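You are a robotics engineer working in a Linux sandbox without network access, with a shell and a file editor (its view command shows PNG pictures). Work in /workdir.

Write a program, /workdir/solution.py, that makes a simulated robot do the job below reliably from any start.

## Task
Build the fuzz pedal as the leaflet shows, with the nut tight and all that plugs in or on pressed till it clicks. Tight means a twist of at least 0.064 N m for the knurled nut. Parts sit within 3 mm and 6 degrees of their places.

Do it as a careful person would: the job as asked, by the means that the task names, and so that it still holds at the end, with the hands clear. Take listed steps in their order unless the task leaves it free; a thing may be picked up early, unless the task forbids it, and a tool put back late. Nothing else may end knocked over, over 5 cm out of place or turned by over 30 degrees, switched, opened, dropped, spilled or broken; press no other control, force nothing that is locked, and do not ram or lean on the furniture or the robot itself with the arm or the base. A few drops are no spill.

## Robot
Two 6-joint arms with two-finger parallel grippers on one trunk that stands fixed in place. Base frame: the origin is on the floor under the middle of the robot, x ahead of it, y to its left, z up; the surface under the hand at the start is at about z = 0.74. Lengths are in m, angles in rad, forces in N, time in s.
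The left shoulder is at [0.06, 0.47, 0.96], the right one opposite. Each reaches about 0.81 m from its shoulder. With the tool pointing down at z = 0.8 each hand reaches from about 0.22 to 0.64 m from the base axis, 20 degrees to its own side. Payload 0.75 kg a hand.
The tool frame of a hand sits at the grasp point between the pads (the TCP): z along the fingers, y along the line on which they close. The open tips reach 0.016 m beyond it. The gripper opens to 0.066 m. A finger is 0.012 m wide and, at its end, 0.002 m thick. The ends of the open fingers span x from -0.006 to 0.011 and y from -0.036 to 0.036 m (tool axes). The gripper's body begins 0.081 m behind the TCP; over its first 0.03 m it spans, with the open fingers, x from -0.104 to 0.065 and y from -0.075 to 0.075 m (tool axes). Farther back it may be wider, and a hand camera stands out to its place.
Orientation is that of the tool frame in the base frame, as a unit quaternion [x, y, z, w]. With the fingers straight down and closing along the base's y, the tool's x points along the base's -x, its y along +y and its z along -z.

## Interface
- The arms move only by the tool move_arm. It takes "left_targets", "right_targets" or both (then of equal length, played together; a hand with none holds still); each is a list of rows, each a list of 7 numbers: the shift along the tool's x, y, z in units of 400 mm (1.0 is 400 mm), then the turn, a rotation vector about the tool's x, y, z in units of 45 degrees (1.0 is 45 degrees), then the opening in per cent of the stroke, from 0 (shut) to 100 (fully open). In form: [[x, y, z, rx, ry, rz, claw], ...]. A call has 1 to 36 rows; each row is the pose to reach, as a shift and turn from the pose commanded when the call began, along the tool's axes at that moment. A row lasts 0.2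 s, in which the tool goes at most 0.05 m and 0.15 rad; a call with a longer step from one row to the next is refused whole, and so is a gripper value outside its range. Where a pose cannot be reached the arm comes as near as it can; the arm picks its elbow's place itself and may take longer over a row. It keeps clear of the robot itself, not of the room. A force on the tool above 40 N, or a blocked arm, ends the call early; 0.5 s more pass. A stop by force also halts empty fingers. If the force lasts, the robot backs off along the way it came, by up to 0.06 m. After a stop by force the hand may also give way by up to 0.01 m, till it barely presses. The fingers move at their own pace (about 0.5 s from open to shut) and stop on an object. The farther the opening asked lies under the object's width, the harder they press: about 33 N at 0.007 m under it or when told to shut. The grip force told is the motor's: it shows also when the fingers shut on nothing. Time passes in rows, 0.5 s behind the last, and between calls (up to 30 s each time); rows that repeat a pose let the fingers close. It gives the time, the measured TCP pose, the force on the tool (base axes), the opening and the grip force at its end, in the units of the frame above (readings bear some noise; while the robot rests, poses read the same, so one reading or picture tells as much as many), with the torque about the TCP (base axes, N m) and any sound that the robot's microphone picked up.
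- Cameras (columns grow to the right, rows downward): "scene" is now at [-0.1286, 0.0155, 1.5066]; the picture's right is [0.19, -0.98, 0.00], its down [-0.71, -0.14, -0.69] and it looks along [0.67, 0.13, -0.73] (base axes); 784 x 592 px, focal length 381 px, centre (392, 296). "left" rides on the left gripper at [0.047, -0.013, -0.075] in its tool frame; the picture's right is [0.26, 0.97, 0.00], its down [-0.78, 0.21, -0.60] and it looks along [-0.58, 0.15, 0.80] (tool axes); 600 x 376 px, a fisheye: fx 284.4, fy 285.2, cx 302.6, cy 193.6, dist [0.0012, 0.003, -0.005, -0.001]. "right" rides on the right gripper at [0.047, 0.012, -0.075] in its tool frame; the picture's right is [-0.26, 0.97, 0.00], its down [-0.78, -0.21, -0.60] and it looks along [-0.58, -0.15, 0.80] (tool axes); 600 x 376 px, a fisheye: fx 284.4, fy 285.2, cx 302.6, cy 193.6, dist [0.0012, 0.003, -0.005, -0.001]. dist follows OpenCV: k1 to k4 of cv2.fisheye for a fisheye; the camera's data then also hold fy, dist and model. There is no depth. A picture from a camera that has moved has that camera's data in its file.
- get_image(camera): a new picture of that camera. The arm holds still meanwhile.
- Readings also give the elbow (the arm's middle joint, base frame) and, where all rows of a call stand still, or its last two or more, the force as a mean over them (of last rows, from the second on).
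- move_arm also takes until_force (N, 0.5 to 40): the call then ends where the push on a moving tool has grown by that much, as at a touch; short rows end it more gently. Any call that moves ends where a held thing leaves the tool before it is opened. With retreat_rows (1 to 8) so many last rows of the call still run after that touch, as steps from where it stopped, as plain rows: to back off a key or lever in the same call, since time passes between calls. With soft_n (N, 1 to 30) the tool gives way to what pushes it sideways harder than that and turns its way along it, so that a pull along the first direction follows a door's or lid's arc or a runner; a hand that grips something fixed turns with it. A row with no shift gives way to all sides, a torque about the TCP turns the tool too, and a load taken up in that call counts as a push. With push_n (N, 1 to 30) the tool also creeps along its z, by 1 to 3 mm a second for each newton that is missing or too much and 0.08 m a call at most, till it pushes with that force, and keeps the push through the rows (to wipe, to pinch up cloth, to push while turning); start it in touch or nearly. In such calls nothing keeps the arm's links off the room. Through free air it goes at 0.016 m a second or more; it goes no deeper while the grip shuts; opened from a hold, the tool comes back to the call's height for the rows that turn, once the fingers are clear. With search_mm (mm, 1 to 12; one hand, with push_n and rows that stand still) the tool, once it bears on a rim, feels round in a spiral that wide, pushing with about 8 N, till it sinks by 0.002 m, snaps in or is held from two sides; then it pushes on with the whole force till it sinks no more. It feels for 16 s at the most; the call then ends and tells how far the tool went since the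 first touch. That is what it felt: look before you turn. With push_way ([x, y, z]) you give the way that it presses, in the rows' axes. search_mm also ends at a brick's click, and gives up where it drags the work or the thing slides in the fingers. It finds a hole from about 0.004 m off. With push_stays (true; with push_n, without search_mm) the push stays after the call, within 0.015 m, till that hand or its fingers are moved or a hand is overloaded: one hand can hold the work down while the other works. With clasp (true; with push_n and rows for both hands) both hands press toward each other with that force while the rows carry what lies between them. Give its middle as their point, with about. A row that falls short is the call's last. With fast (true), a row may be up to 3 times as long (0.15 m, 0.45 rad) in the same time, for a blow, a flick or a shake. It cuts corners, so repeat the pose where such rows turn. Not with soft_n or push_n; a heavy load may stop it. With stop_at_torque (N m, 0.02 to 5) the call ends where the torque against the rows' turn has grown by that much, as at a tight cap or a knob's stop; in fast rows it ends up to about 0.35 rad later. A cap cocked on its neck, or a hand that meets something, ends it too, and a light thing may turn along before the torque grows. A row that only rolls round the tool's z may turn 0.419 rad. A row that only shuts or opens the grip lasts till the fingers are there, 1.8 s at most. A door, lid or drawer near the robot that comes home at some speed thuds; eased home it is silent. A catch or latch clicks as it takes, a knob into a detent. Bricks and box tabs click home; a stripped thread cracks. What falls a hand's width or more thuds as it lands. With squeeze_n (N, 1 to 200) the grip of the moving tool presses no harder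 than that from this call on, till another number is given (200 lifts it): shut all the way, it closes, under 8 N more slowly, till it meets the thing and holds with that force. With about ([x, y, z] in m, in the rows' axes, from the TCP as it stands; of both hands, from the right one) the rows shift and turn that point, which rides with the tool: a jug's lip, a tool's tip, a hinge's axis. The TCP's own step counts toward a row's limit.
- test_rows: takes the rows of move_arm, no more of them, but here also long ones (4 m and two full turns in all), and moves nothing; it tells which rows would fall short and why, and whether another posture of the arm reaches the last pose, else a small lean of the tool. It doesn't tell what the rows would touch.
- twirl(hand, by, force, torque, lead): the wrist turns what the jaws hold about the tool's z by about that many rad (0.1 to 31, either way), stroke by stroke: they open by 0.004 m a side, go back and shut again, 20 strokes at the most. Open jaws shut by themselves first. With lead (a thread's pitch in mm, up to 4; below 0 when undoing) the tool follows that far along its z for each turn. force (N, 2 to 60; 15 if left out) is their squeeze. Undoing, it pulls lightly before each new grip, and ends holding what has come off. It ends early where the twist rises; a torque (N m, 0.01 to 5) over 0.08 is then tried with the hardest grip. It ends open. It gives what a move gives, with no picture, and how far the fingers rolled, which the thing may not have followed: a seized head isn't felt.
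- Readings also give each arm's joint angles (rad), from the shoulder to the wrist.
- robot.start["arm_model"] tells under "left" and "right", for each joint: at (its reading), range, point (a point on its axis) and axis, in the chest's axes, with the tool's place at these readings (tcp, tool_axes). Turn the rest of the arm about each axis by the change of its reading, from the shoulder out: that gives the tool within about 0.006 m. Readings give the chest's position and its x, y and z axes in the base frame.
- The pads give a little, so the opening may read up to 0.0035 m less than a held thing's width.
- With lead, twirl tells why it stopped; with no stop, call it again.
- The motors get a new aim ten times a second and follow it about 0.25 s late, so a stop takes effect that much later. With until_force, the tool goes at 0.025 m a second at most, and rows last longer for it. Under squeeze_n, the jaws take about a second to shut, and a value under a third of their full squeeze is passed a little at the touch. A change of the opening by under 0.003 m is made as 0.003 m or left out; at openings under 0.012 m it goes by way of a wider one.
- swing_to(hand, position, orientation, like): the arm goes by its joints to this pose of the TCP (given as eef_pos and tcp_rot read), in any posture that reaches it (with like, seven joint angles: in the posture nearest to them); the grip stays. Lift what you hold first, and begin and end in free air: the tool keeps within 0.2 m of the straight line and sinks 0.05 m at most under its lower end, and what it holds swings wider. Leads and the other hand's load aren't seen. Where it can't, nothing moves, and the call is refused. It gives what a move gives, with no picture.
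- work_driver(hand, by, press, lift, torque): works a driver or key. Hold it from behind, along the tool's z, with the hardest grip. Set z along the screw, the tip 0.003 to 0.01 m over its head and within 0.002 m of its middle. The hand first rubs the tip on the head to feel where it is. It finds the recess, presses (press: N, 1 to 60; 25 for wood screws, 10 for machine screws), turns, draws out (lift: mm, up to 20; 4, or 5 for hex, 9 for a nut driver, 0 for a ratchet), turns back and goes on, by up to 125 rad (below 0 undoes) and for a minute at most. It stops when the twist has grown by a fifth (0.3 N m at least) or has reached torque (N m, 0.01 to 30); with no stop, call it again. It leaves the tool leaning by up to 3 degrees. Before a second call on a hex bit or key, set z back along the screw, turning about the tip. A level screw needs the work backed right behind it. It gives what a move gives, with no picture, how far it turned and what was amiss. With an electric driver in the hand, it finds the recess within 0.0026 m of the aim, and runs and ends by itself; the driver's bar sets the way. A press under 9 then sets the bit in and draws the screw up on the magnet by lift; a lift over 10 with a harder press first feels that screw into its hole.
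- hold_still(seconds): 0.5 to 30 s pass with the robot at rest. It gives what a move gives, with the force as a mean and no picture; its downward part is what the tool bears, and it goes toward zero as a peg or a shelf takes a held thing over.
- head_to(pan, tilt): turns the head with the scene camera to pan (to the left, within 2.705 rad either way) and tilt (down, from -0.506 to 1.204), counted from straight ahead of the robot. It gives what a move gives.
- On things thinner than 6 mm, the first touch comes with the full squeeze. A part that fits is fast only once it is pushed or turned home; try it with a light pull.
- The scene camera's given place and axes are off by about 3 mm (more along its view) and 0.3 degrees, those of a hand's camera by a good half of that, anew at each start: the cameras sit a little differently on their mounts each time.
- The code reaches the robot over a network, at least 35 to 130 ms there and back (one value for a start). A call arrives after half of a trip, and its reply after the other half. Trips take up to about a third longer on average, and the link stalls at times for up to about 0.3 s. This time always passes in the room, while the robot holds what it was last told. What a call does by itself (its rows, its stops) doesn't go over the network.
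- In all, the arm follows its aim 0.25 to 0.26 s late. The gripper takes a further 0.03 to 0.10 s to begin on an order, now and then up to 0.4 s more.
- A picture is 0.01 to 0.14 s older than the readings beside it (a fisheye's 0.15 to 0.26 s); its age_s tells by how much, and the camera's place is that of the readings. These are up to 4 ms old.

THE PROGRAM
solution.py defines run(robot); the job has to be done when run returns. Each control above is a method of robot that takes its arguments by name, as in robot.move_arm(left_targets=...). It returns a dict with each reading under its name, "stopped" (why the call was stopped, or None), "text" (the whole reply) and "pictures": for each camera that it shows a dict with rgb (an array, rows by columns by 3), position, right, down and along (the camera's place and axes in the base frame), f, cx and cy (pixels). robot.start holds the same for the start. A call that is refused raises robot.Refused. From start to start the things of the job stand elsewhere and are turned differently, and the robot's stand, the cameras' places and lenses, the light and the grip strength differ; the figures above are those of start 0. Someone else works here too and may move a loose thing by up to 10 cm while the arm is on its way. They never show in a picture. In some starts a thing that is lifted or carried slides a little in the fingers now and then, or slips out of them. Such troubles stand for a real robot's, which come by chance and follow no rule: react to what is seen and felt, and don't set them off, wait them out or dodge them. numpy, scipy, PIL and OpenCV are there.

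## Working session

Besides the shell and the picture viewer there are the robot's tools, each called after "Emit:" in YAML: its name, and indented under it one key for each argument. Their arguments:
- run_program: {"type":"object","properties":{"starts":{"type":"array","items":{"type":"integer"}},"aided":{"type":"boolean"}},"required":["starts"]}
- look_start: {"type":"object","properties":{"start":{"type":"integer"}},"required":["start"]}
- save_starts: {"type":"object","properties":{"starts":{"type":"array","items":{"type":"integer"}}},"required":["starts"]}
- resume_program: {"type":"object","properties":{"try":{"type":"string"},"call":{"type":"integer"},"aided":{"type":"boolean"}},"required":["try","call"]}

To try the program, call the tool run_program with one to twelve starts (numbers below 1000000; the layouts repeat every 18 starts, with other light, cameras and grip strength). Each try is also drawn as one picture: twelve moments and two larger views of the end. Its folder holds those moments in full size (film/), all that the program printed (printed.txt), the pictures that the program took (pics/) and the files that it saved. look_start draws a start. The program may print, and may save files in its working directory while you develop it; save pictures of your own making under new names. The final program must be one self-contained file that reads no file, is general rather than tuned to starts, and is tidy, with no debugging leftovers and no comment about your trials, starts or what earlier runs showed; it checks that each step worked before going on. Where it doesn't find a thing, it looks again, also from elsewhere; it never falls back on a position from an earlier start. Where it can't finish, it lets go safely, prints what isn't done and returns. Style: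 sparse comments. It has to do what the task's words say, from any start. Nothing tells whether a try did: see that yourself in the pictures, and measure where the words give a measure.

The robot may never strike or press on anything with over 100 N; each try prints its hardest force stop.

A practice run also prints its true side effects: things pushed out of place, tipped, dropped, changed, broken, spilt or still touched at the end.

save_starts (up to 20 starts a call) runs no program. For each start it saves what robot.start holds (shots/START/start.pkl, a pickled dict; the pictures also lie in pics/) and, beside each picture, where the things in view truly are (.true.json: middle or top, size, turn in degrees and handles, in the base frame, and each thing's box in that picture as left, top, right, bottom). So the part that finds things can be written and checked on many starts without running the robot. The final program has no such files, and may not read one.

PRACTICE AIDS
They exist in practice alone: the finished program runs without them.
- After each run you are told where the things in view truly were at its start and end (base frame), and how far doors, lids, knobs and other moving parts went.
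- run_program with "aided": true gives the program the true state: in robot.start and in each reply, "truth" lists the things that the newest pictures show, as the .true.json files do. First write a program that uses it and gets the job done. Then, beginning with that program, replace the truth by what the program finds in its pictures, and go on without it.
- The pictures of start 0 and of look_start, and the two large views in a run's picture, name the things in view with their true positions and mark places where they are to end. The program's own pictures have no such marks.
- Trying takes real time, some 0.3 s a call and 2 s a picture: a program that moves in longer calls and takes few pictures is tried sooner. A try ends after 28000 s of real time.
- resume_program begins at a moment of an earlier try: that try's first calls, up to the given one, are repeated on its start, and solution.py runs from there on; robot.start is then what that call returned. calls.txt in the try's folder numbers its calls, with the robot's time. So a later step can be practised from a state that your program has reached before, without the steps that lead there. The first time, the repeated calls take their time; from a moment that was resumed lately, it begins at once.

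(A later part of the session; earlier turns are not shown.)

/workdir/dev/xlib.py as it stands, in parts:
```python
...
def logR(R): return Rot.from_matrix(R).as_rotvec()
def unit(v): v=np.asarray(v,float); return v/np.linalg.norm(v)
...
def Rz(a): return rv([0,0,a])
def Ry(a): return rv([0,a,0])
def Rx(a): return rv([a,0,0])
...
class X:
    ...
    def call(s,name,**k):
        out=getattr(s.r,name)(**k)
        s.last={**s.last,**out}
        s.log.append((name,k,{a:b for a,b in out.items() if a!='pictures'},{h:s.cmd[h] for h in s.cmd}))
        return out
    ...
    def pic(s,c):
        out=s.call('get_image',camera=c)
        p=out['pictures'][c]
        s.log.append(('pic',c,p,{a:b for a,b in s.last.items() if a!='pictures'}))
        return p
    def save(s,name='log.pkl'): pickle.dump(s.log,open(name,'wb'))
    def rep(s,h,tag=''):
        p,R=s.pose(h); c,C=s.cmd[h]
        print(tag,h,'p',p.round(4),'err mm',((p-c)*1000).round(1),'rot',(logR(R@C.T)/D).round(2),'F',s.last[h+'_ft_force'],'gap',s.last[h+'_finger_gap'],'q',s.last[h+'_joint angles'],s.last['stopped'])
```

View /workdir/pics/m.png

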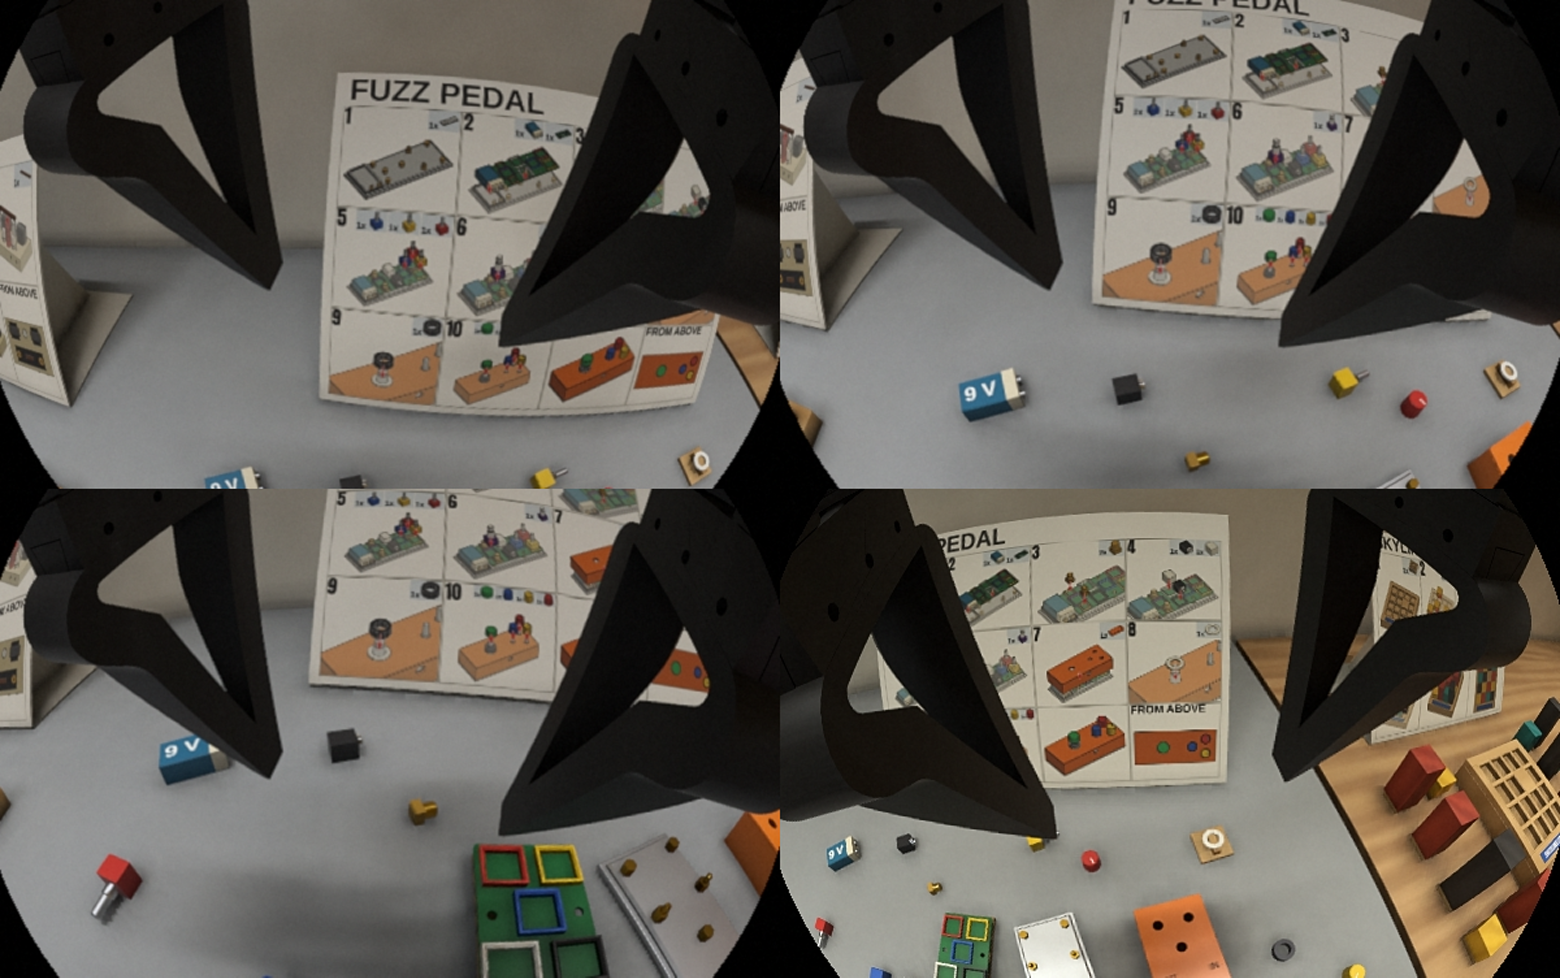

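```bash
cd /workdir; cat >> dev/xlib.py <<'EOF'
SIDE={'left':-1.,'right':1.}
TL=np.array([[0,0,1.],[0,1,0],[-1,0,0]])
QLO=np.array([-3.054,-1.815,0.035,-3.054,-1.8326,-3.054]); QHI=np.array([3.054,1.2217,3.1067,3.054,2.199,3.054])
L1=np.hypot(.06,.3); A1=np.arctan2(.06,.3)
def shoulder(h): return np.array([0.06,-0.47*SIDE[h],0.96])
def fk(h,q):
    s=SIDE[h]; R=Rz(s*q[0])@Ry(q[1]); p=shoulder(h)+R@[.06,0,.3]
    R=R@Ry(q[2]-np.pi/2); p=p+R@[.3,0,0]
    R=R@Rx(s*q[3])@Ry(q[4])@Rx(s*q[5])
    return p+R@[.1997,0,0],R@TL
def ik(h,p,R,ref=None):
    s=SIDE[h]; w=p-R[:,2]*.1997-shoulder(h); r=np.hypot(w[0],w[1]); d=np.linalg.norm(w)
    if d>L1+.3-1e-5: return None
    hd=np.arctan2(w[1],w[0])
    q1=np.arctan2(r,w[2])-np.arccos((L1**2+d*d-.09)/(2*L1*d))-A1
    q2=np.arccos((d*d-L1**2-.09)/(2*L1*.3))+A1
    M=(Rz(hd)@Ry(q1+q2-np.pi/2)).T@R@TL.T
    out=[]
    for g in(1,-1):
        b=g*np.arccos(np.clip(M[0,0],-1,1)); a=np.arctan2(g*M[1,0],-g*M[2,0]); c=np.arctan2(g*M[0,1],g*M[0,2])
        out.append(np.array([s*hd,q1,q2,s*a,b,s*c]))
    if ref is None: return out[0]
    return min(out,key=lambda q:np.abs(q-ref).sum())
def ok(q,m=0.03): return q is not None and (q>QLO+m).all() and (q<QHI-m).all() and q[2]>0.35
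def q6(r,h): return np.array(r[h+'_joint angles'])[[0,1,3,4,5,6]]
CAMP={'left':np.array([0.047,-0.013,-0.075]),'right':np.array([0.047,0.012,-0.075])}
def camR(h):
    s=1 if h=='left' else -1
    r=unit([0.26*s,0.97,0]); a=unit([-0.58,0.15*s,0.8]); return np.array([r,np.cross(a,r),a]).T
EOF
python3 -c "
import sys; sys.path.insert(0,'dev')
from xlib import *
np.set_printoptions(precision=4,suppress=True,linewidth=200)
L=pickle.load(open('runs/002_start0/log.pkl','rb'))
for l in L:
  if l[0]=='pic':
    h=l[1]; r=l[3]; q=q6(r,h); p,R=fk(h,q); pm=np.array(r[h+'_eef_pos']); Rm=Rot.from_quat(r[h+'_tcp_rot']).as_matrix()
    c=l[2]
    print(h,(Rm.T@(pm-p))*1000,logR(R.T@Rm)/D,(ik(h,pm,Rm)-q)*1000, Rm.T@(c['position']-pm), Rm.T@c['along'])
for s in range(0,18,2):
    r=pickle.load(open(f'shots/{s}/start.pkl','rb'))
    for h in('left','right'):
        c=r['pictures'][h];pm=np.array(r[h+'_eef_pos']); Rm=Rot.from_quat(r[h+'_tcp_rot']).as_matrix()
        print(s,h,pm,Rm.T@(c['position']-pm), Rm.T@c['along'],Rm.T@c['right'],c['f'],c['cx'],c['cy'],c['rgb'].shape)
    c=r['pictures']['scene'];print('   ',c['position'],c['f'],r['head pan, tilt'],r['chest position'])
"

```

```text
left [ 0.2742 -0.1839  0.1614] [0.0305 0.0032 0.0212] [ 0.2224 -9.0143 18.6916  0.595  -9.648   1.1829] [ 0.0465 -0.0124 -0.075 ] [-0.5768  0.1516  0.8027]
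left [ 0.0456 -0.0633 -0.3102] [ 0.0122 -0.1118  0.0509] [  0.3209 -14.93    29.0109  -0.2086 -15.854    1.2738] [ 0.0463 -0.0124 -0.075 ] [-0.5764  0.1523  0.8029]
left [-0.0718  0.2182 -0.6393] [ 0.0471 -0.11   -0.0405] [-0.5443 -2.3637  2.0166  0.62   -1.7763 -0.1936] [ 0.0474 -0.0125 -0.0746] [-0.5767  0.1522  0.8026]
left [ 0.0106  0.6187 -0.5708] [-0.0108 -0.0975 -0.1629] [-0.6705 -3.0029  3.6669 -0.7893 -2.2617  2.6327] [ 0.0463 -0.0124 -0.0748] [-0.5765  0.1512  0.803 ]
left [0.4176 0.1654 0.1303] [-0.0606  0.0483 -0.0895] [ 0.1888 -0.1219  1.029  -1.3754  0.2954  2.9121] [ 0.0471 -0.0123 -0.0746] [-0.578   0.15    0.8021]
left [ 0.1953 -0.0286 -0.6705] [-0.0228 -0.0556  0.0025] [ 0.7289 -2.2508  2.1376 -1.316  -0.3828  1.5206] [ 0.0463 -0.0127 -0.0748] [-0.5765  0.152   0.8029]
right [ 0.2263 -0.4543 -0.7565] [0.073  0.0311 0.0782] [ 0.0802  2.3133 -7.2996 -0.8704  6.2017  0.4859] [ 0.0468  0.0119 -0.0754] [-0.5772 -0.1523  0.8022]
right [ 0.1708 -0.0546 -0.4438] [-0.0759 -0.0904  0.0229] [ 0.2331 -2.401   2.4707  0.007  -2.0999  0.6382] [ 0.0467  0.0117 -0.0753] [-0.5763 -0.1532  0.8028]
right [ 0.0812 -0.4516 -0.5005] [ 0.0771 -0.0271 -0.0501] [ 0.1637 -1.4021  0.8387 -1.2277  1.3244 -0.6104] [ 0.0464  0.0119 -0.0755] [-0.5768 -0.1542  0.8021]
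right [ 0.0847 -0.5989  0.2179] [0.0613 0.0185 0.0906] [-0.6542 -0.6757  1.7258 -0.5332 -0.1207  1.2641] [ 0.0472  0.0115 -0.0756] [-0.5768 -0.1531  0.8023]
right [-0.1912 -0.3416 -0.5445] [-0.0774 -0.0715  0.0716] [-0.4276 -2.6005  2.6213 -0.4113 -1.8826  0.9937] [ 0.0463  0.0122 -0.0755] [-0.5765 -0.1548  0.8024]
right [ 0.0186 -0.8236 -0.1436] [-0.0107 -0.0439  0.0974] [-0.9115 -2.459   3.3563 -0.7446 -1.5857  1.3578] [ 0.0471  0.0118 -0.0756] [-0.5768 -0.1538  0.8023]
0 left [0.3146 0.163  1.042 ] [ 0.0466 -0.0126 -0.0748] [-0.5769  0.1522  0.8025] [0.2569 0.9664 0.0013] 284.4 302.6 193.6 (376, 600, 3)
0 right [ 0.3383 -0.0993  1.034 ] [ 0.0465  0.012  -0.0755] [-0.5758 -0.1542  0.803 ] [-0.2563  0.9666  0.0018] 284.4 302.6 193.6 (376, 600, 3)
    [-0.1286  0.0155  1.5066] 381.2 [0.195, 0.817] [0.0, -0.0, 0.9601]
2 left [0.3359 0.3458 0.9779] [ 0.0462 -0.0125 -0.0746] [-0.5768  0.1541  0.8022] [ 0.2567  0.9664 -0.0011] 284.4 302.6 193.6 (376, 600, 3)
2 right [ 0.286  -0.0311  1.0617] [ 0.0463  0.0119 -0.0758] [-0.5749 -0.1527  0.8039] [-0.2575  0.9662 -0.0007] 284.4 302.6 193.6 (376, 600, 3)
    [-0.143  -0.0025  1.4871] 360.9 [-0.04, 1.086] [0.0001, -0.0, 0.96]
4 left [0.3388 0.0987 0.9977] [ 0.0468 -0.0118 -0.0749] [-0.5774  0.1519  0.8022] [0.2555 0.9668 0.0008] 284.4 302.6 193.6 (376, 600, 3)
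4 right [ 0.3673 -0.1984  1.0238] [ 0.0465  0.0125 -0.0759] [-0.5778 -0.1539  0.8015] [-0.258   0.9662 -0.0006] 284.4 302.6 193.6 (376, 600, 3)
    [-0.1269 -0.0064  1.5072] 315.5 [-0.079, 0.808] [-0.0001, 0.0002, 0.96]
6 left [0.3298 0.1263 1.003 ] [ 0.0475 -0.0118 -0.0751] [-0.5768  0.1536  0.8023] [ 0.257   0.9664 -0.0003] 284.4 302.6 193.6 (376, 600, 3)
6 right [ 0.3726 -0.1875  1.0015] [ 0.0474  0.0133 -0.0761] [-0.5774 -0.1522  0.8022] [-0.2554  0.9668 -0.0005] 284.4 302.6 193.6 (376, 600, 3)
    [-0.1337  0.0013  1.4971] 381.4 [0.017, 0.941] [0.0, 0.0001, 0.9598]
8 left [0.3472 0.0645 0.9967] [ 0.0467 -0.0121 -0.0751] [-0.5759  0.1544  0.8027] [ 0.2576  0.9662 -0.001 ] 284.4 302.6 193.6 (376, 600, 3)
8 right [ 0.3613 -0.2093  1.0032] [ 0.0464  0.0126 -0.0758] [-0.5762 -0.1525  0.8029] [-0.2562  0.9666 -0.0003] 284.4 302.6 193.6 (376, 600, 3)
    [-0.1339 -0.0002  1.4967] 321.7 [-0.002, 0.944] [0.0001, 0.0, 0.9599]
10 left [0.3162 0.1598 1.0558] [ 0.0481 -0.0123 -0.0745] [-0.5772  0.1518  0.8024] [0.2572 0.9663 0.0021] 284.4 302.6 193.6 (376, 600, 3)
10 right [ 0.3336 -0.1149  1.0065] [ 0.0481  0.0134 -0.0759] [-0.5774 -0.1533  0.8019] [-0.2567  0.9665  0.    ] 284.4 302.6 193.6 (376, 600, 3)
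    [-0.1333 -0.0019  1.4977] 405.6 [-0.026, 0.93] [0.0001, 0.0001, 0.9599]
12 left [0.28   0.0735 1.0437] [ 0.0479 -0.013  -0.0747] [-0.5764  0.1522  0.8029] [0.2561 0.9667 0.0005] 284.4 302.6 193.6 (376, 600, 3)
12 right [ 0.368  -0.1962  1.0025] [ 0.0483  0.0126 -0.0758] [-0.577  -0.152   0.8026] [-0.256   0.9667 -0.001 ] 284.4 302.6 193.6 (376, 600, 3)
    [-0.1334 -0.0243  1.5028] 295.9 [-0.319, 0.864] [-0.0001, 0.0, 0.96]
14 left [0.3322 0.1207 1.0196] [ 0.0464 -0.0129 -0.0748] [-0.5767  0.1537  0.8023] [ 0.2568  0.9665 -0.0006] 284.4 302.6 193.6 (376, 600, 3)
14 right [ 0.3575 -0.2162  1.0597] [ 0.0469  0.0119 -0.0758] [-0.5781 -0.1537  0.8014] [-0.2562  0.9667  0.0005] 284.4 302.6 193.6 (376, 600, 3)
    [-0.1267  0.0101  1.5084] 399.7 [0.126, 0.792] [-0.0001, 0.0001, 0.9603]
16 left [0.3284 0.1315 1.0484] [ 0.0464 -0.0127 -0.0752] [-0.5768  0.154   0.8023] [ 0.2572  0.9664 -0.0005] 284.4 302.6 193.6 (376, 600, 3)
16 right [ 0.3307 -0.1225  0.9871] [ 0.0469  0.0117 -0.0759] [-0.5755 -0.1525  0.8035] [-0.2558  0.9667  0.0002] 284.4 302.6 193.6 (376, 600, 3)
    [-0.1361 -0.0009  1.4943] 297.1 [-0.012, 0.979] [-0.0, -0.0001, 0.96]
```

```bash
cd /workdir; cat >> dev/xlib.py <<'EOF'
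HULL=np.array([[x,y,z] for x in(-.006,.011) for y in(-.037,.037) for z in(.016,)]+[[x,y,z] for x in(-.035,.035) for y in(-.075,.075) for z in(-.081,-.11)]+[[-.104,y,z] for y in(-.025,.025) for z in(-.081,-.12)]+[[.065,y,z] for y in(-.03,.03) for z in(-.07,-.1)])
def jmove(x,h,q,grip=None,v=0.04,w=0.13,hold=0):
    if grip is not None: x.grip[h]=grip
    q0=ik(h,*x.cmd[h],ref=q6(x.last,h))
    P=[fk(h,q0+(q-q0)*t) for t in np.linspace(0,1,21)]
    dl=max(np.linalg.norm(P[i+1][0]-P[i][0]) for i in range(20))*20; da=max(np.linalg.norm(logR(P[i][1].T@P[i+1][1])) for i in range(20))*20
    n=max(1,int(np.ceil(max(dl/v,da/w))))
    P=[fk(h,q0+(q-q0)*(i+1)/n) for i in range(n)]
    P+=[P[-1]]*hold
    for i in range(0,len(P),18):
        p0,R0=x.cmd[h]; C=P[i:i+18]
        rows=[[*map(float,R0.T@(p-p0)/.4),*map(float,logR(R0.T@R)/(np.pi/4)),x.grip[h]] for p,R in C]
        x.cmd[h]=C[-1]
        out=x.call('move_arm',**{h+'_targets':rows})
        if out['stopped'] or 'out of reach' in out['text']: print('!!',out['stopped'],[l for l in out['text'].split('\n') if 'reach' in l])
    return out
def viewq(h,P,a0,dist,qn,floor=0.78,plane=None,wq=0.05):
    rng=np.random.default_rng(0); best=None
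    for i in range(1500):
        a=unit(a0+rng.normal(size=3)*rng.choice([0.05,0.2,0.4]))
        r=unit(np.cross(rng.normal(size=3),a)); R=np.array([r,np.cross(a,r),a]).T@camR(h).T
        p=P-a*dist-R@CAMP[h]
        H=p+HULL@R.T
        if H[:,2].min()<floor: continue
        if plane is not None and ((H-plane[0])@plane[1]).min()<0.025: continue
        q=ik(h,p,R)
        if not ok(q) or q[4]<0.25 or abs(q[3])>1.5: continue
        c=np.linalg.norm(a-a0)+wq*np.abs(q-qn).sum()
        if best is None or c<best[0]: best=(c,q)
    return None if best is None else best[1]
def goto(x,h,q,zs=0.88):
    q0=ik(h,*x.cmd[h],ref=q6(x.last,h))
    low=min((lambda p,R:(p+HULL@R.T)[:,2].min())(*fk(h,q0+(q-q0)*t)) for t in np.linspace(0,1,21))
    ends=min((lambda p,R:(p+HULL@R.T)[:,2].min())(*fk(h,k)) for k in(q0,q))
    if low<min(ends-0.003,0.82) or np.abs(q-q0)[3:].max()>0.8:
        u=np.array([0,-0.25,0.1,0,0,0])
        jmove(x,h,q0+u); jmove(x,h,q+u)
    jmove(x,h,q,hold=1)
EOF
cat > dev/e2.py <<'EOF'
def run(robot):
    x=X(robot)
    o=np.array([0.70,0.22,0.74]); e=np.array([0.632,-0.189,0.74])
    u=unit(e-o); back=np.cross([0,0,1],u); up=np.array([0,0,1])*np.cos(20*D)+back*np.sin(20*D)
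    n=np.cross(u,up)
    T={'left':[(.467,.1,.756),(.597,.282,.748),(.553,.138,.745),(.444,.18,.747),(.49,.297,.748),(.288,.092,.748)],
       'right':[(.441,.007,.75),(.431,-.1,.765),(.564,-.158,.754),(.436,-.19,.744),(.386,-.247,.748),(.30,-.19,.748)]}
    for h,cols in(('left',(0,1)),('right',(2,3))):
        home=ik(h,*x.cmd[h])
        for row in (0,1,2):
            for c in cols:
                P=o+u*(0.055+0.1*c)+up*(0.22-0.088*row)
                for dist in (0.14,0.16,0.18,0.2):
                    q=viewq(h,P,-n,dist,q6(x.last,h),0.8,(o,n))
                    if q is not None: break
                if q is None: print('none',row,c); continue
                goto(x,h,q); x.rep(h,f'{row}{c} {dist}'); x.pic(h)
        goto(x,h,home)
        for P in T[h]:
            P=np.array(P); out=unit((P-shoulder(h))*[1,1,0])
            for a in (np.array([0,0,-1.]),unit(Rz(0.8)@out+[0,0,-.8]),unit(Rz(-0.8)@out+[0,0,-.8])):
                q=viewq(h,P,a,0.135,q6(x.last,h),0.785,(o,n))
                if q is None: print('none',P,a); continue
                goto(x,h,q); x.rep(h,f'{P}'); x.pic(h)
        goto(x,h,home)
    x.save()
EOF
cat dev/xlib.py dev/e2.py > solution.py
```

```text
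(no output)
```

Emit:
run_program:
  starts: [0]

```text
start 0: the program ran to its end; ended at 82 s after 56 calls; force stops 0; side effects: none; picture: runs/003_start0/film.png
truly, at the start (base frame, m): pedal base middle [0.441, 0.007, 0.75], turned -79.0 degrees; pedal cover middle [0.431, -0.1, 0.755], turned -86.0 degrees; switch washer middle [0.564, -0.158, 0.754], turned -86.0 degrees; circuit board middle [0.467, 0.1, 0.756], turned -98.0 degrees; pedal battery middle [0.597, 0.282, 0.748], turned -66.0 degrees; transistor middle [0.553, 0.138, 0.745], turned -74.0 degrees; transistor middle [0.325, 0.175, 0.745], turned 33.0 degrees; white jack socket middle [0.444, 0.162, 0.747], turned -116.0 degrees; black jack socket middle [0.609, 0.182, 0.747], turned -76.0 degrees; red potentiometer middle [0.49, 0.297, 0.748], turned 168.0 degrees; yellow potentiometer middle [0.601, 0.013, 0.748], turned -77.0 degrees; blue potentiometer middle [0.442, 0.202, 0.748], turned 172.0 degrees; foot switch middle [0.288, 0.092, 0.748], turned 58.0 degrees; knurled nut middle [0.436, -0.19, 0.744], turned -104.0 degrees; red knob middle [0.567, -0.034, 0.748], turned 116.0 degrees; yellow knob middle [0.386, -0.247, 0.748], turned 43.0 degrees
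truly, at the end (base frame, m): pedal base middle [0.441, 0.007, 0.75], turned -79.0 degrees; pedal cover middle [0.431, -0.1, 0.755], turned -86.0 degrees; switch washer middle [0.564, -0.158, 0.754], turned -86.0 degrees; circuit board middle [0.467, 0.1, 0.756], turned -98.0 degrees; pedal battery middle [0.597, 0.282, 0.748], turned -66.0 degrees; transistor middle [0.553, 0.138, 0.745], turned -74.0 degrees; transistor middle [0.325, 0.175, 0.745], turned 33.0 degrees; white jack socket middle [0.444, 0.162, 0.747], turned -116.0 degrees; black jack socket middle [0.609, 0.182, 0.747], turned -76.0 degrees; red potentiometer middle [0.49, 0.297, 0.748], turned 168.0 degrees; yellow potentiometer middle [0.601, 0.013, 0.748], turned -77.0 degrees; blue potentiometer middle [0.442, 0.202, 0.748], turned 172.0 degrees; foot switch middle [0.288, 0.092, 0.748], turned 58.0 degrees; knurled nut middle [0.436, -0.19, 0.744], turned -104.0 degrees; red knob middle [0.567, -0.034, 0.748], turned 116.0 degrees; yellow knob middle [0.386, -0.247, 0.748], turned 43.0 degrees
5517309 -0.62469505]
02 0.14 right p [ 0.6824 -0.0294  0.9609] err mm [-3.   0.6 -0.9] rot [-0.17  0.58  0.15] F [-4.3, -4.5, 0.3] gap 0.066 q [0.644, 1.052, 0.0, 0.51, -0.211, 0.539, 1.442] None
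03 0.14 right p [ 0.666  -0.1286  0.9426] err mm [ -1.6   3.2 -17.1] rot [ 0.05  1.45 -0.3 ] F [7.6, 4.9, -0.3] gap 0.066 q [0.562, 0.986, 0.0, 0.49, -0.195, 1.061, 0.778] None
12 0.14 right p [ 0.6517 -0.028   0.8774] err mm [-3.5 -1.2 -1.5] rot [-0.53  0.92 -0.15] F [-6.4, -5.5, 0.8] gap 0.066 q [0.682, 1.166, 0.0, 0.424, -0.22, 0.782, 1.176] None
13 0.14 right p [ 0.6328 -0.1259  0.8591] err mm [ -4.5   2.7 -16.9] rot [-0.05  1.4  -0.25] F [6.5, 4.9, -1.9] gap 0.066 q [0.651, 1.058, 0.0, 0.599, -0.421, 1.108, 0.703] None
22 0.18 right p [ 0.5973 -0.0293  0.8335] err mm [-2.   4.6 -1.4] rot [0.13 0.2  0.34] F [3.3, 2.7, 0.3] gap 0.066 q [0.644, 1.122, 0.0, 0.559, 0.183, 0.939, 0.782] None
23 0.18 right p [ 0.5836 -0.1085  0.8277] err mm [ 1.  -2.8  0.7] rot [ 0.13  0.44 -0.46] F [-5.6, -4.9, 0.4] gap 0.066 q [0.672, 1.0, 0.0, 0.764, -0.241, 1.101, 0.969] None
none [0.441 0.007 0.75 ] [ 0.  0. -1.]
none [0.441 0.007 0.75 ] [-0.09814988  0.77467587 -0.62469505]
none [0.441 0.007 0.75 ] [ 0.77721148  0.07548786 -0.62469505]
[ 0.431 -0.1    0.765] right p [ 0.4245 -0.096   0.8141] err mm [-0.8  0.2  3.3] rot [-0.17  0.2   0.1 ] F [-5.3, -3.6, 1.7] gap 0.066 q [0.595, 0.972, 0.0, 0.955, 0.559, 1.531, 0.745] None
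[ 0.431 -0.1    0.765] right p [ 0.4175 -0.1256  0.8052] err mm [ 0.7 -1.6  3.3] rot [ 0.19  0.19 -0.69] F [-4.0, -4.3, 0.4] gap 0.066 q [0.791, 0.763, 0.0, 1.267, -0.063, 1.23, -0.527] None
[ 0.431 -0.1    0.765] right p [ 0.4112 -0.1056  0.8091] err mm [ 1.3 -0.8  3.2] rot [0.3  0.1  0.06] F [-4.3, -5.8, 1.3] gap 0.066 q [0.838, 1.005, 0.0, 0.819, -0.087, 1.677, 0.007] None
none [ 0.564 -0.158  0.754] [ 0.  0. -1.]
none [ 0.564 -0.158  0.754] [ 0.16773198  0.76264151 -0.62469505]
none [ 0.564 -0.158  0.754] [ 0.75741863 -0.18992923 -0.62469505]
none [ 0.436 -0.19   0.744] [ 0.  0. -1.]
none [ 0.436 -0.19   0.744] [ 0.10177556  0.77420787 -0.62469505]
none [ 0.436 -0.19   0.744] [ 0.77090596 -0.12433866 -0.62469505]
none [ 0.386 -0.247  0.748] [ 0.  0. -1.]
none [ 0.386 -0.247  0.748] [ 0.13276803  0.76949902 -0.62469505]
none [ 0.386 -0.247  0.748] [ 0.76529415 -0.15518042 -0.62469505]
none [ 0.3   -0.19   0.748] [ 0.  0. -1.]
none [ 0.3   -0.19   0.748] [-0.07125165  0.77761128 -0.62469505]
none [ 0.3   -0.19   0.748] [ 0.77936022  0.04851539 -0.62469505]
```

```bash
cd /workdir; python3 -c "
import pickle
L=pickle.load(open('runs/003_start0/log.pkl','rb'))
import cv2,numpy as np
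P=[l[2] for l in L if l[0]=='pic']
print(len(P))
out=[]
for c in P[:12]:
    im=c['rgb'][:,:,::-1]
    ang=np.degrees(np.arctan2(c['right'][2],-c['down'][2]))
    M=cv2.getRotationMatrix2D((c['cx'],c['cy']),ang,2.2); M[:,2]+=np.array([250,230])-np.array([c['cx'],c['cy']])
    out.append(cv2.warpAffine(im,M,(500,460),flags=cv2.INTER_CUBIC))
cv2.imwrite('pics/m.png',np.vstack([np.hstack(out[i:i+4]) for i in (0,4,8)]))
"
```

```text
17
```

View /workdir/pics/m.png

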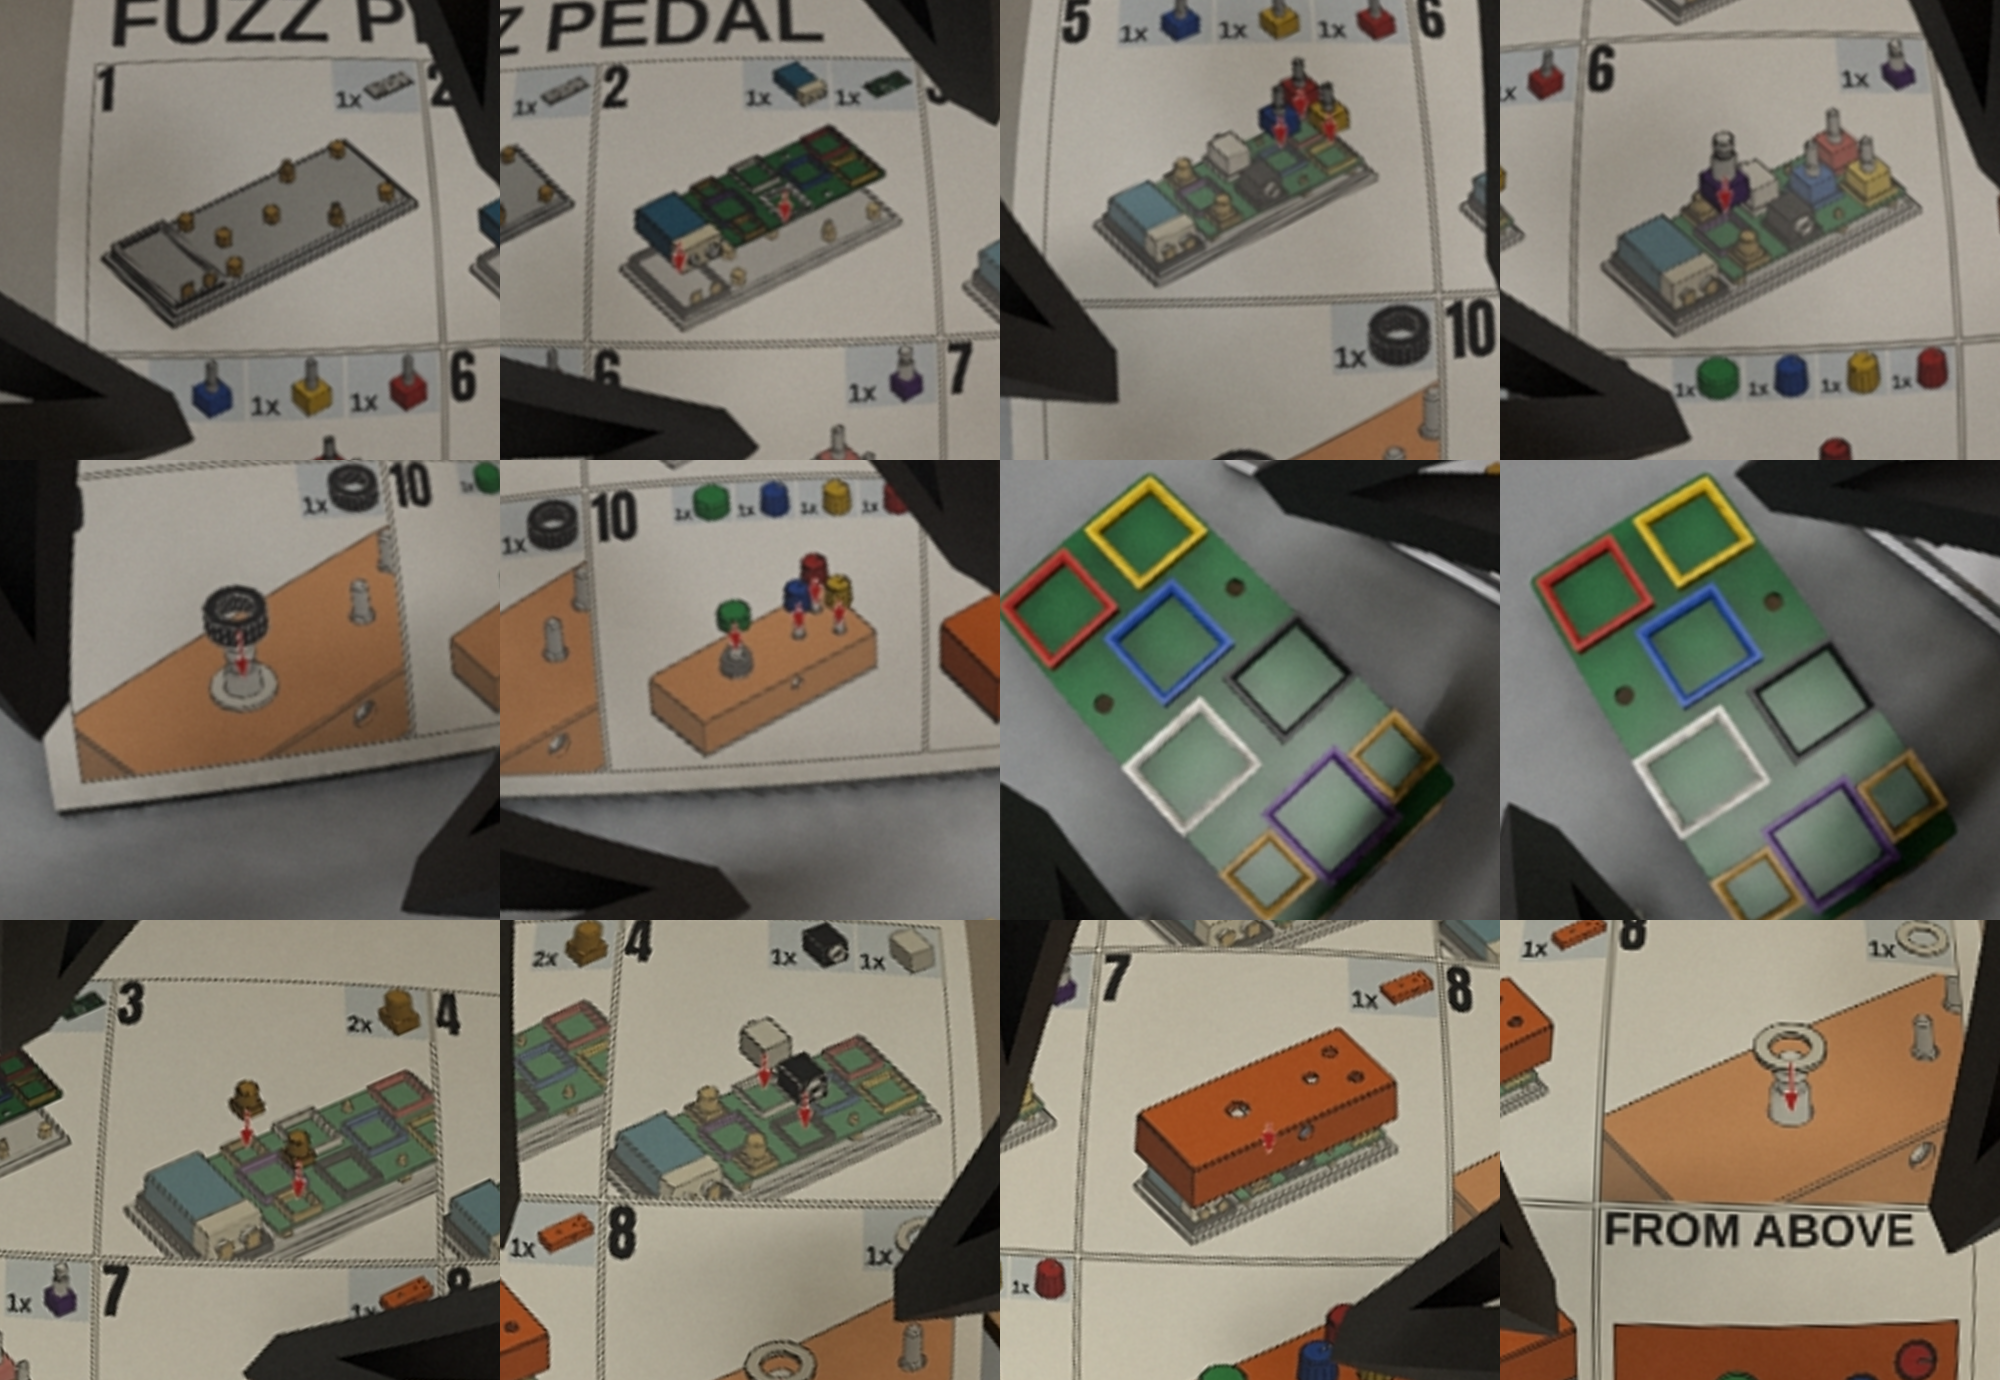

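```bash
cd /workdir; cat > dev/e2.py <<'EOF'
def run(robot):
    x=X(robot)
    o=np.array([0.70,0.22,0.74]); e=np.array([0.632,-0.189,0.74])
    u=unit(e-o); back=np.cross([0,0,1],u); up=np.array([0,0,1])*np.cos(20*D)+back*np.sin(20*D)
    n=np.cross(u,up)
    T={'left':[(.467,.1,.756),(.597,.282,.748),(.444,.18,.747),(.49,.297,.748),(.325,.175,.745),(.288,.092,.748),(.41,.007,.745)],
       'right':[(.441,.007,.745),(.431,-.1,.765),(.564,-.158,.754),(.436,-.19,.744),(.386,-.247,.748),(.30,-.19,.748)]}
    for h in('left','right'):
        home=ik(h,*x.cmd[h])
        for P in T[h]:
            P=np.array(P); out=unit((P-shoulder(h))*[1,1,0])
            for a in (np.array([0,0,-1.]),unit(Rz(1.2)@out+[0,0,-1]),unit(Rz(-1.2)@out+[0,0,-1]),unit(out+[0,0,-.7])):
                for dist in(0.135,0.145,0.16,0.18):
                    q=viewq(h,P,a,dist,q6(x.last,h),0.778,(o,n),wq=0.02)
                    if q is not None: break
                if q is None: print('none',P,a); continue
                goto(x,h,q); c=x.pic(h); c['P']=P
        goto(x,h,home)
    x.save()
EOF
cat dev/xlib.py dev/e2.py > solution.py
```

```text
(no output)
```

Emit:
run_program:
  starts: [0]

```text
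start 0: the program ran to its end; ended at 262 s after 180 calls; force stops 0; side effects: none; picture: runs/004_start0/film.png
truly, at the start (base frame, m): pedal base middle [0.441, 0.007, 0.75], turned -79.0 degrees; pedal cover middle [0.431, -0.1, 0.755], turned -86.0 degrees; switch washer middle [0.564, -0.158, 0.754], turned -86.0 degrees; circuit board middle [0.467, 0.1, 0.756], turned -98.0 degrees; pedal battery middle [0.597, 0.282, 0.748], turned -66.0 degrees; transistor middle [0.553, 0.138, 0.745], turned -74.0 degrees; transistor middle [0.325, 0.175, 0.745], turned 33.0 degrees; white jack socket middle [0.444, 0.162, 0.747], turned -116.0 degrees; black jack socket middle [0.609, 0.182, 0.747], turned -76.0 degrees; red potentiometer middle [0.49, 0.297, 0.748], turned 168.0 degrees; yellow potentiometer middle [0.601, 0.013, 0.748], turned -77.0 degrees; blue potentiometer middle [0.442, 0.202, 0.748], turned 172.0 degrees; foot switch middle [0.288, 0.092, 0.748], turned 58.0 degrees; knurled nut middle [0.436, -0.19, 0.744], turned -104.0 degrees; red knob middle [0.567, -0.034, 0.748], turned 116.0 degrees; yellow knob middle [0.386, -0.247, 0.748], turned 43.0 degrees
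truly, at the end (base frame, m): pedal base middle [0.441, 0.007, 0.75], turned -79.0 degrees; pedal cover middle [0.431, -0.1, 0.755], turned -86.0 degrees; switch washer middle [0.564, -0.158, 0.754], turned -86.0 degrees; circuit board middle [0.467, 0.1, 0.756], turned -98.0 degrees; pedal battery middle [0.597, 0.282, 0.748], turned -66.0 degrees; transistor middle [0.553, 0.138, 0.745], turned -74.0 degrees; transistor middle [0.325, 0.175, 0.745], turned 33.0 degrees; white jack socket middle [0.444, 0.162, 0.747], turned -116.0 degrees; black jack socket middle [0.609, 0.182, 0.747], turned -76.0 degrees; red potentiometer middle [0.49, 0.297, 0.748], turned 168.0 degrees; yellow potentiometer middle [0.601, 0.013, 0.748], turned -77.0 degrees; blue potentiometer middle [0.442, 0.202, 0.748], turned 172.0 degrees; foot switch middle [0.288, 0.092, 0.748], turned 58.0 degrees; knurled nut middle [0.436, -0.19, 0.744], turned -104.0 degrees; red knob middle [0.567, -0.034, 0.748], turned 116.0 degrees; yellow knob middle [0.386, -0.247, 0.748], turned 43.0 degrees
!! None ["left hand out of reach, approached as far as the arm can: row 8 (row 8: the arm would meet the robot's body; short by 0.014 m and 0.122 rad)"]
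!! None ["right hand out of reach, approached as far as the arm can: row 4 (row 4: the arm would meet the robot's body; short by 0.003 m and 0.017 rad)"]
```

```bash
cd /workdir; python3 -c "
import pickle
L=pickle.load(open('runs/004_start0/log.pkl','rb'))
import cv2,numpy as np
P=[l[2] for l in L if l[0]=='pic']
print(len(P))
def crop(c,s,w,hh):
    im=c['rgb'][:,:,::-1]
    ang=np.degrees(np.arctan2(c['right'][2],-c['down'][2]))
    M=cv2.getRotationMatrix2D((c['cx'],c['cy']),ang,s); M[:,2]+=np.array([w/2,hh/2])-np.array([c['cx'],c['cy']])
    return cv2.warpAffine(im,M,(w,hh),flags=cv2.INTER_CUBIC)
sel=[i for i,c in enumerate(P) if not (abs(c['P'][1])<0.11 and c['P'][0]>0.4)]
out=[crop(P[i],2.2,300,260) for i in sel]
for o,i in zip(out,sel): cv2.putText(o,str(i),(5,15),0,.5,(0,255,255))
while len(out)%6: out.append(out[0]*0)
cv2.imwrite('pics/m.png',np.vstack([np.hstack(out[i:i+6]) for i in range(0,len(out),6)]))
"
```

```text
52
```

View /workdir/pics/m.png

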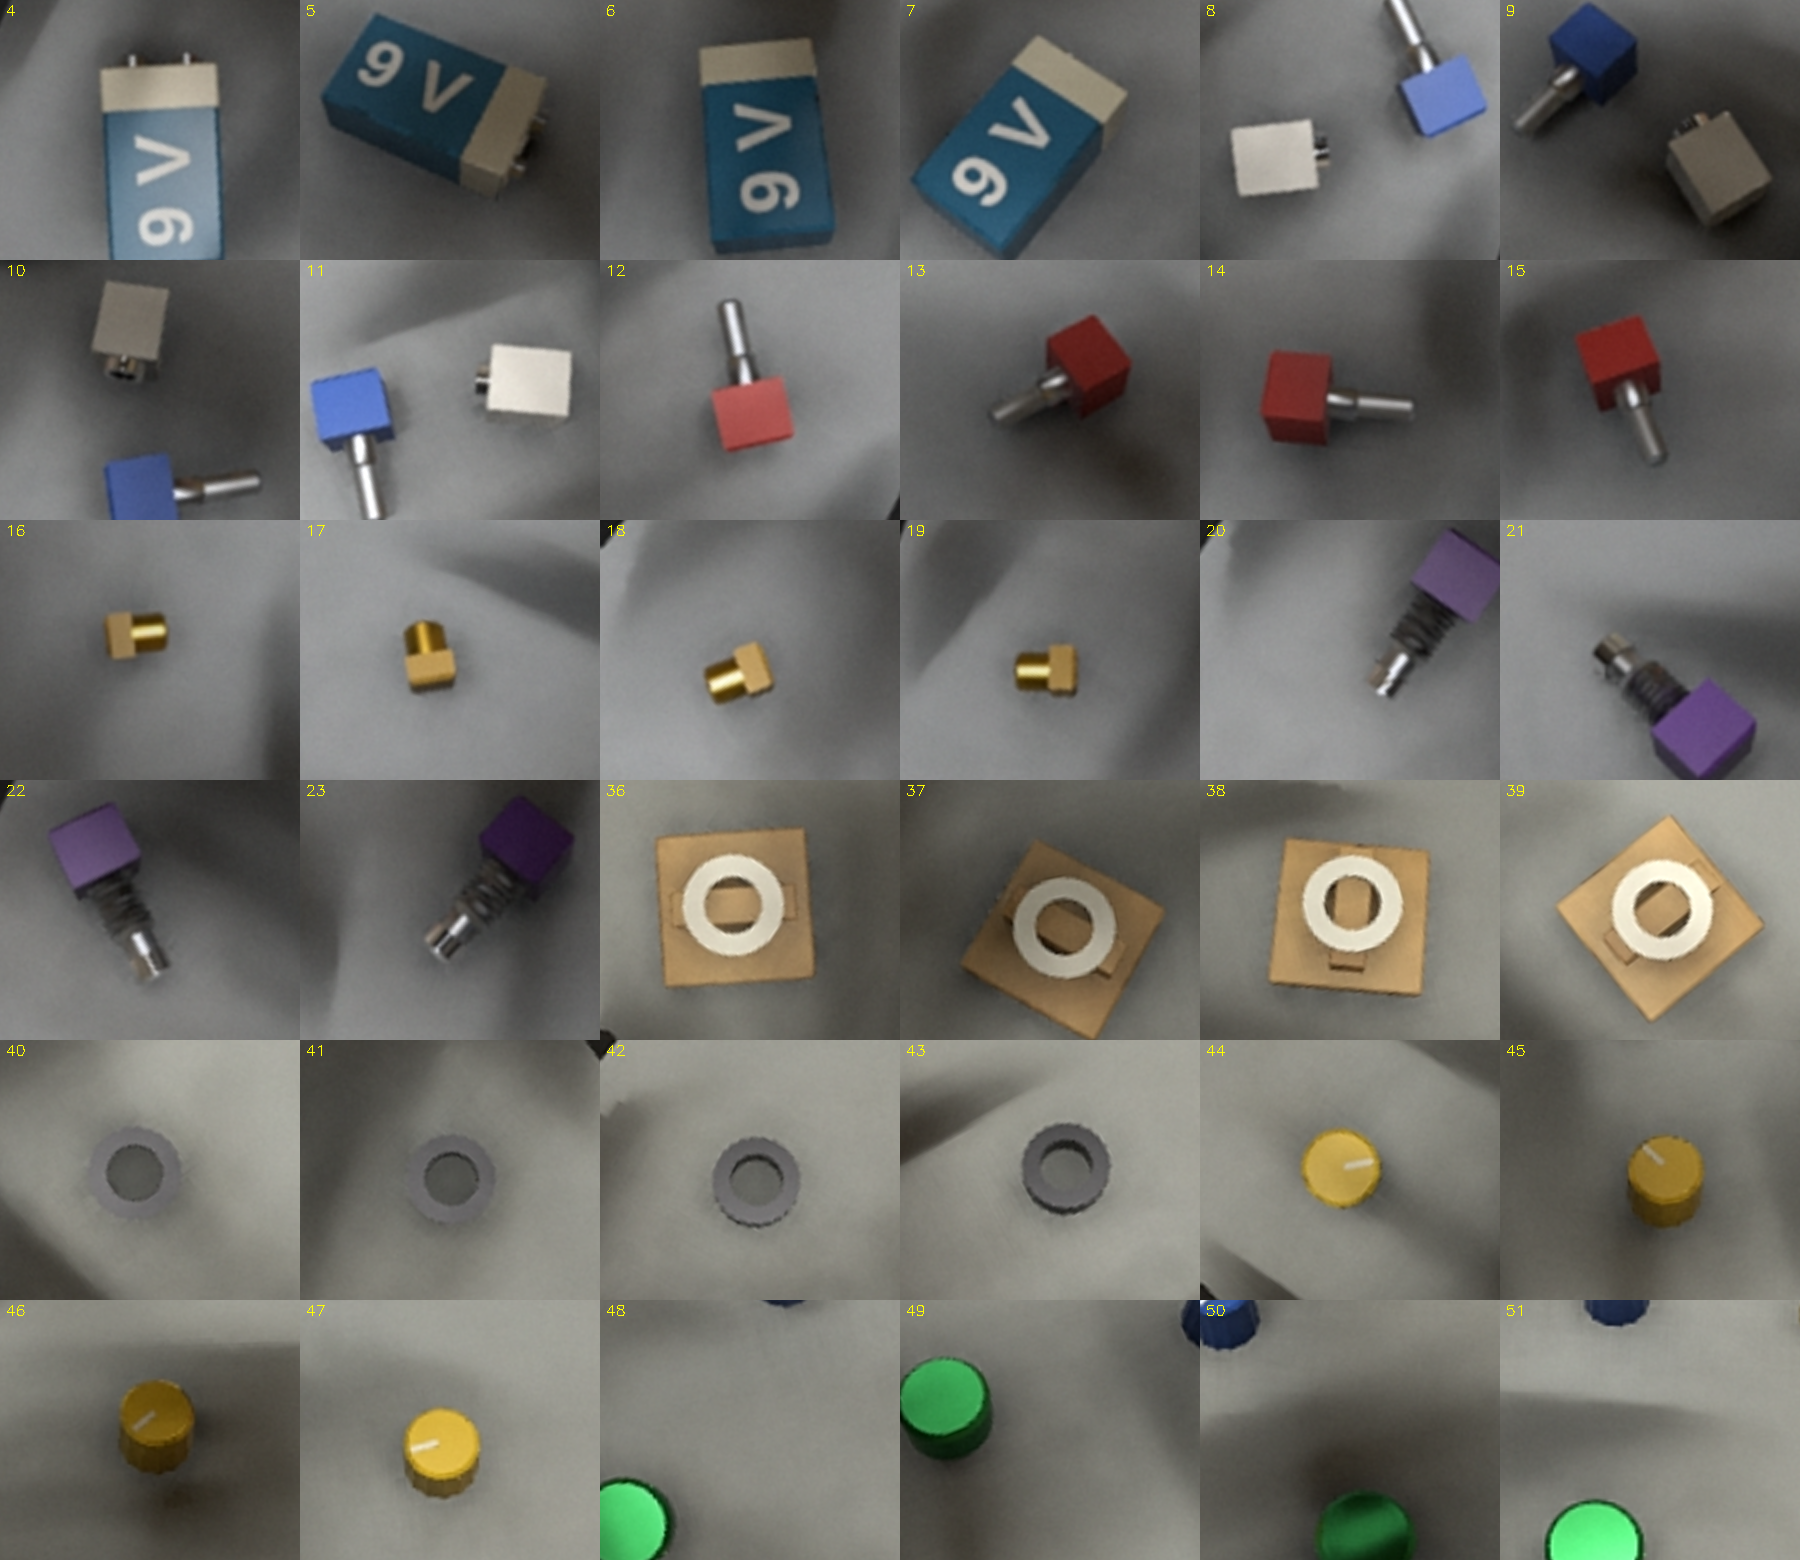

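```bash
cd /workdir; python3 -c "
import pickle
L=pickle.load(open('runs/004_start0/log.pkl','rb'))
import cv2,numpy as np
P=[l[2] for l in L if l[0]=='pic']
out=[cv2.resize(P[i]['rgb'][:,100:500,::-1],None,fx=1.5,fy=1.5,interpolation=cv2.INTER_CUBIC) for i in [1,3,24,25,26,29,30,33,34]]
cv2.imwrite('pics/m.png',np.vstack([np.hstack(out[i:i+3]) for i in range(0,len(out),3)]))
"
```

```text
(no output)
```

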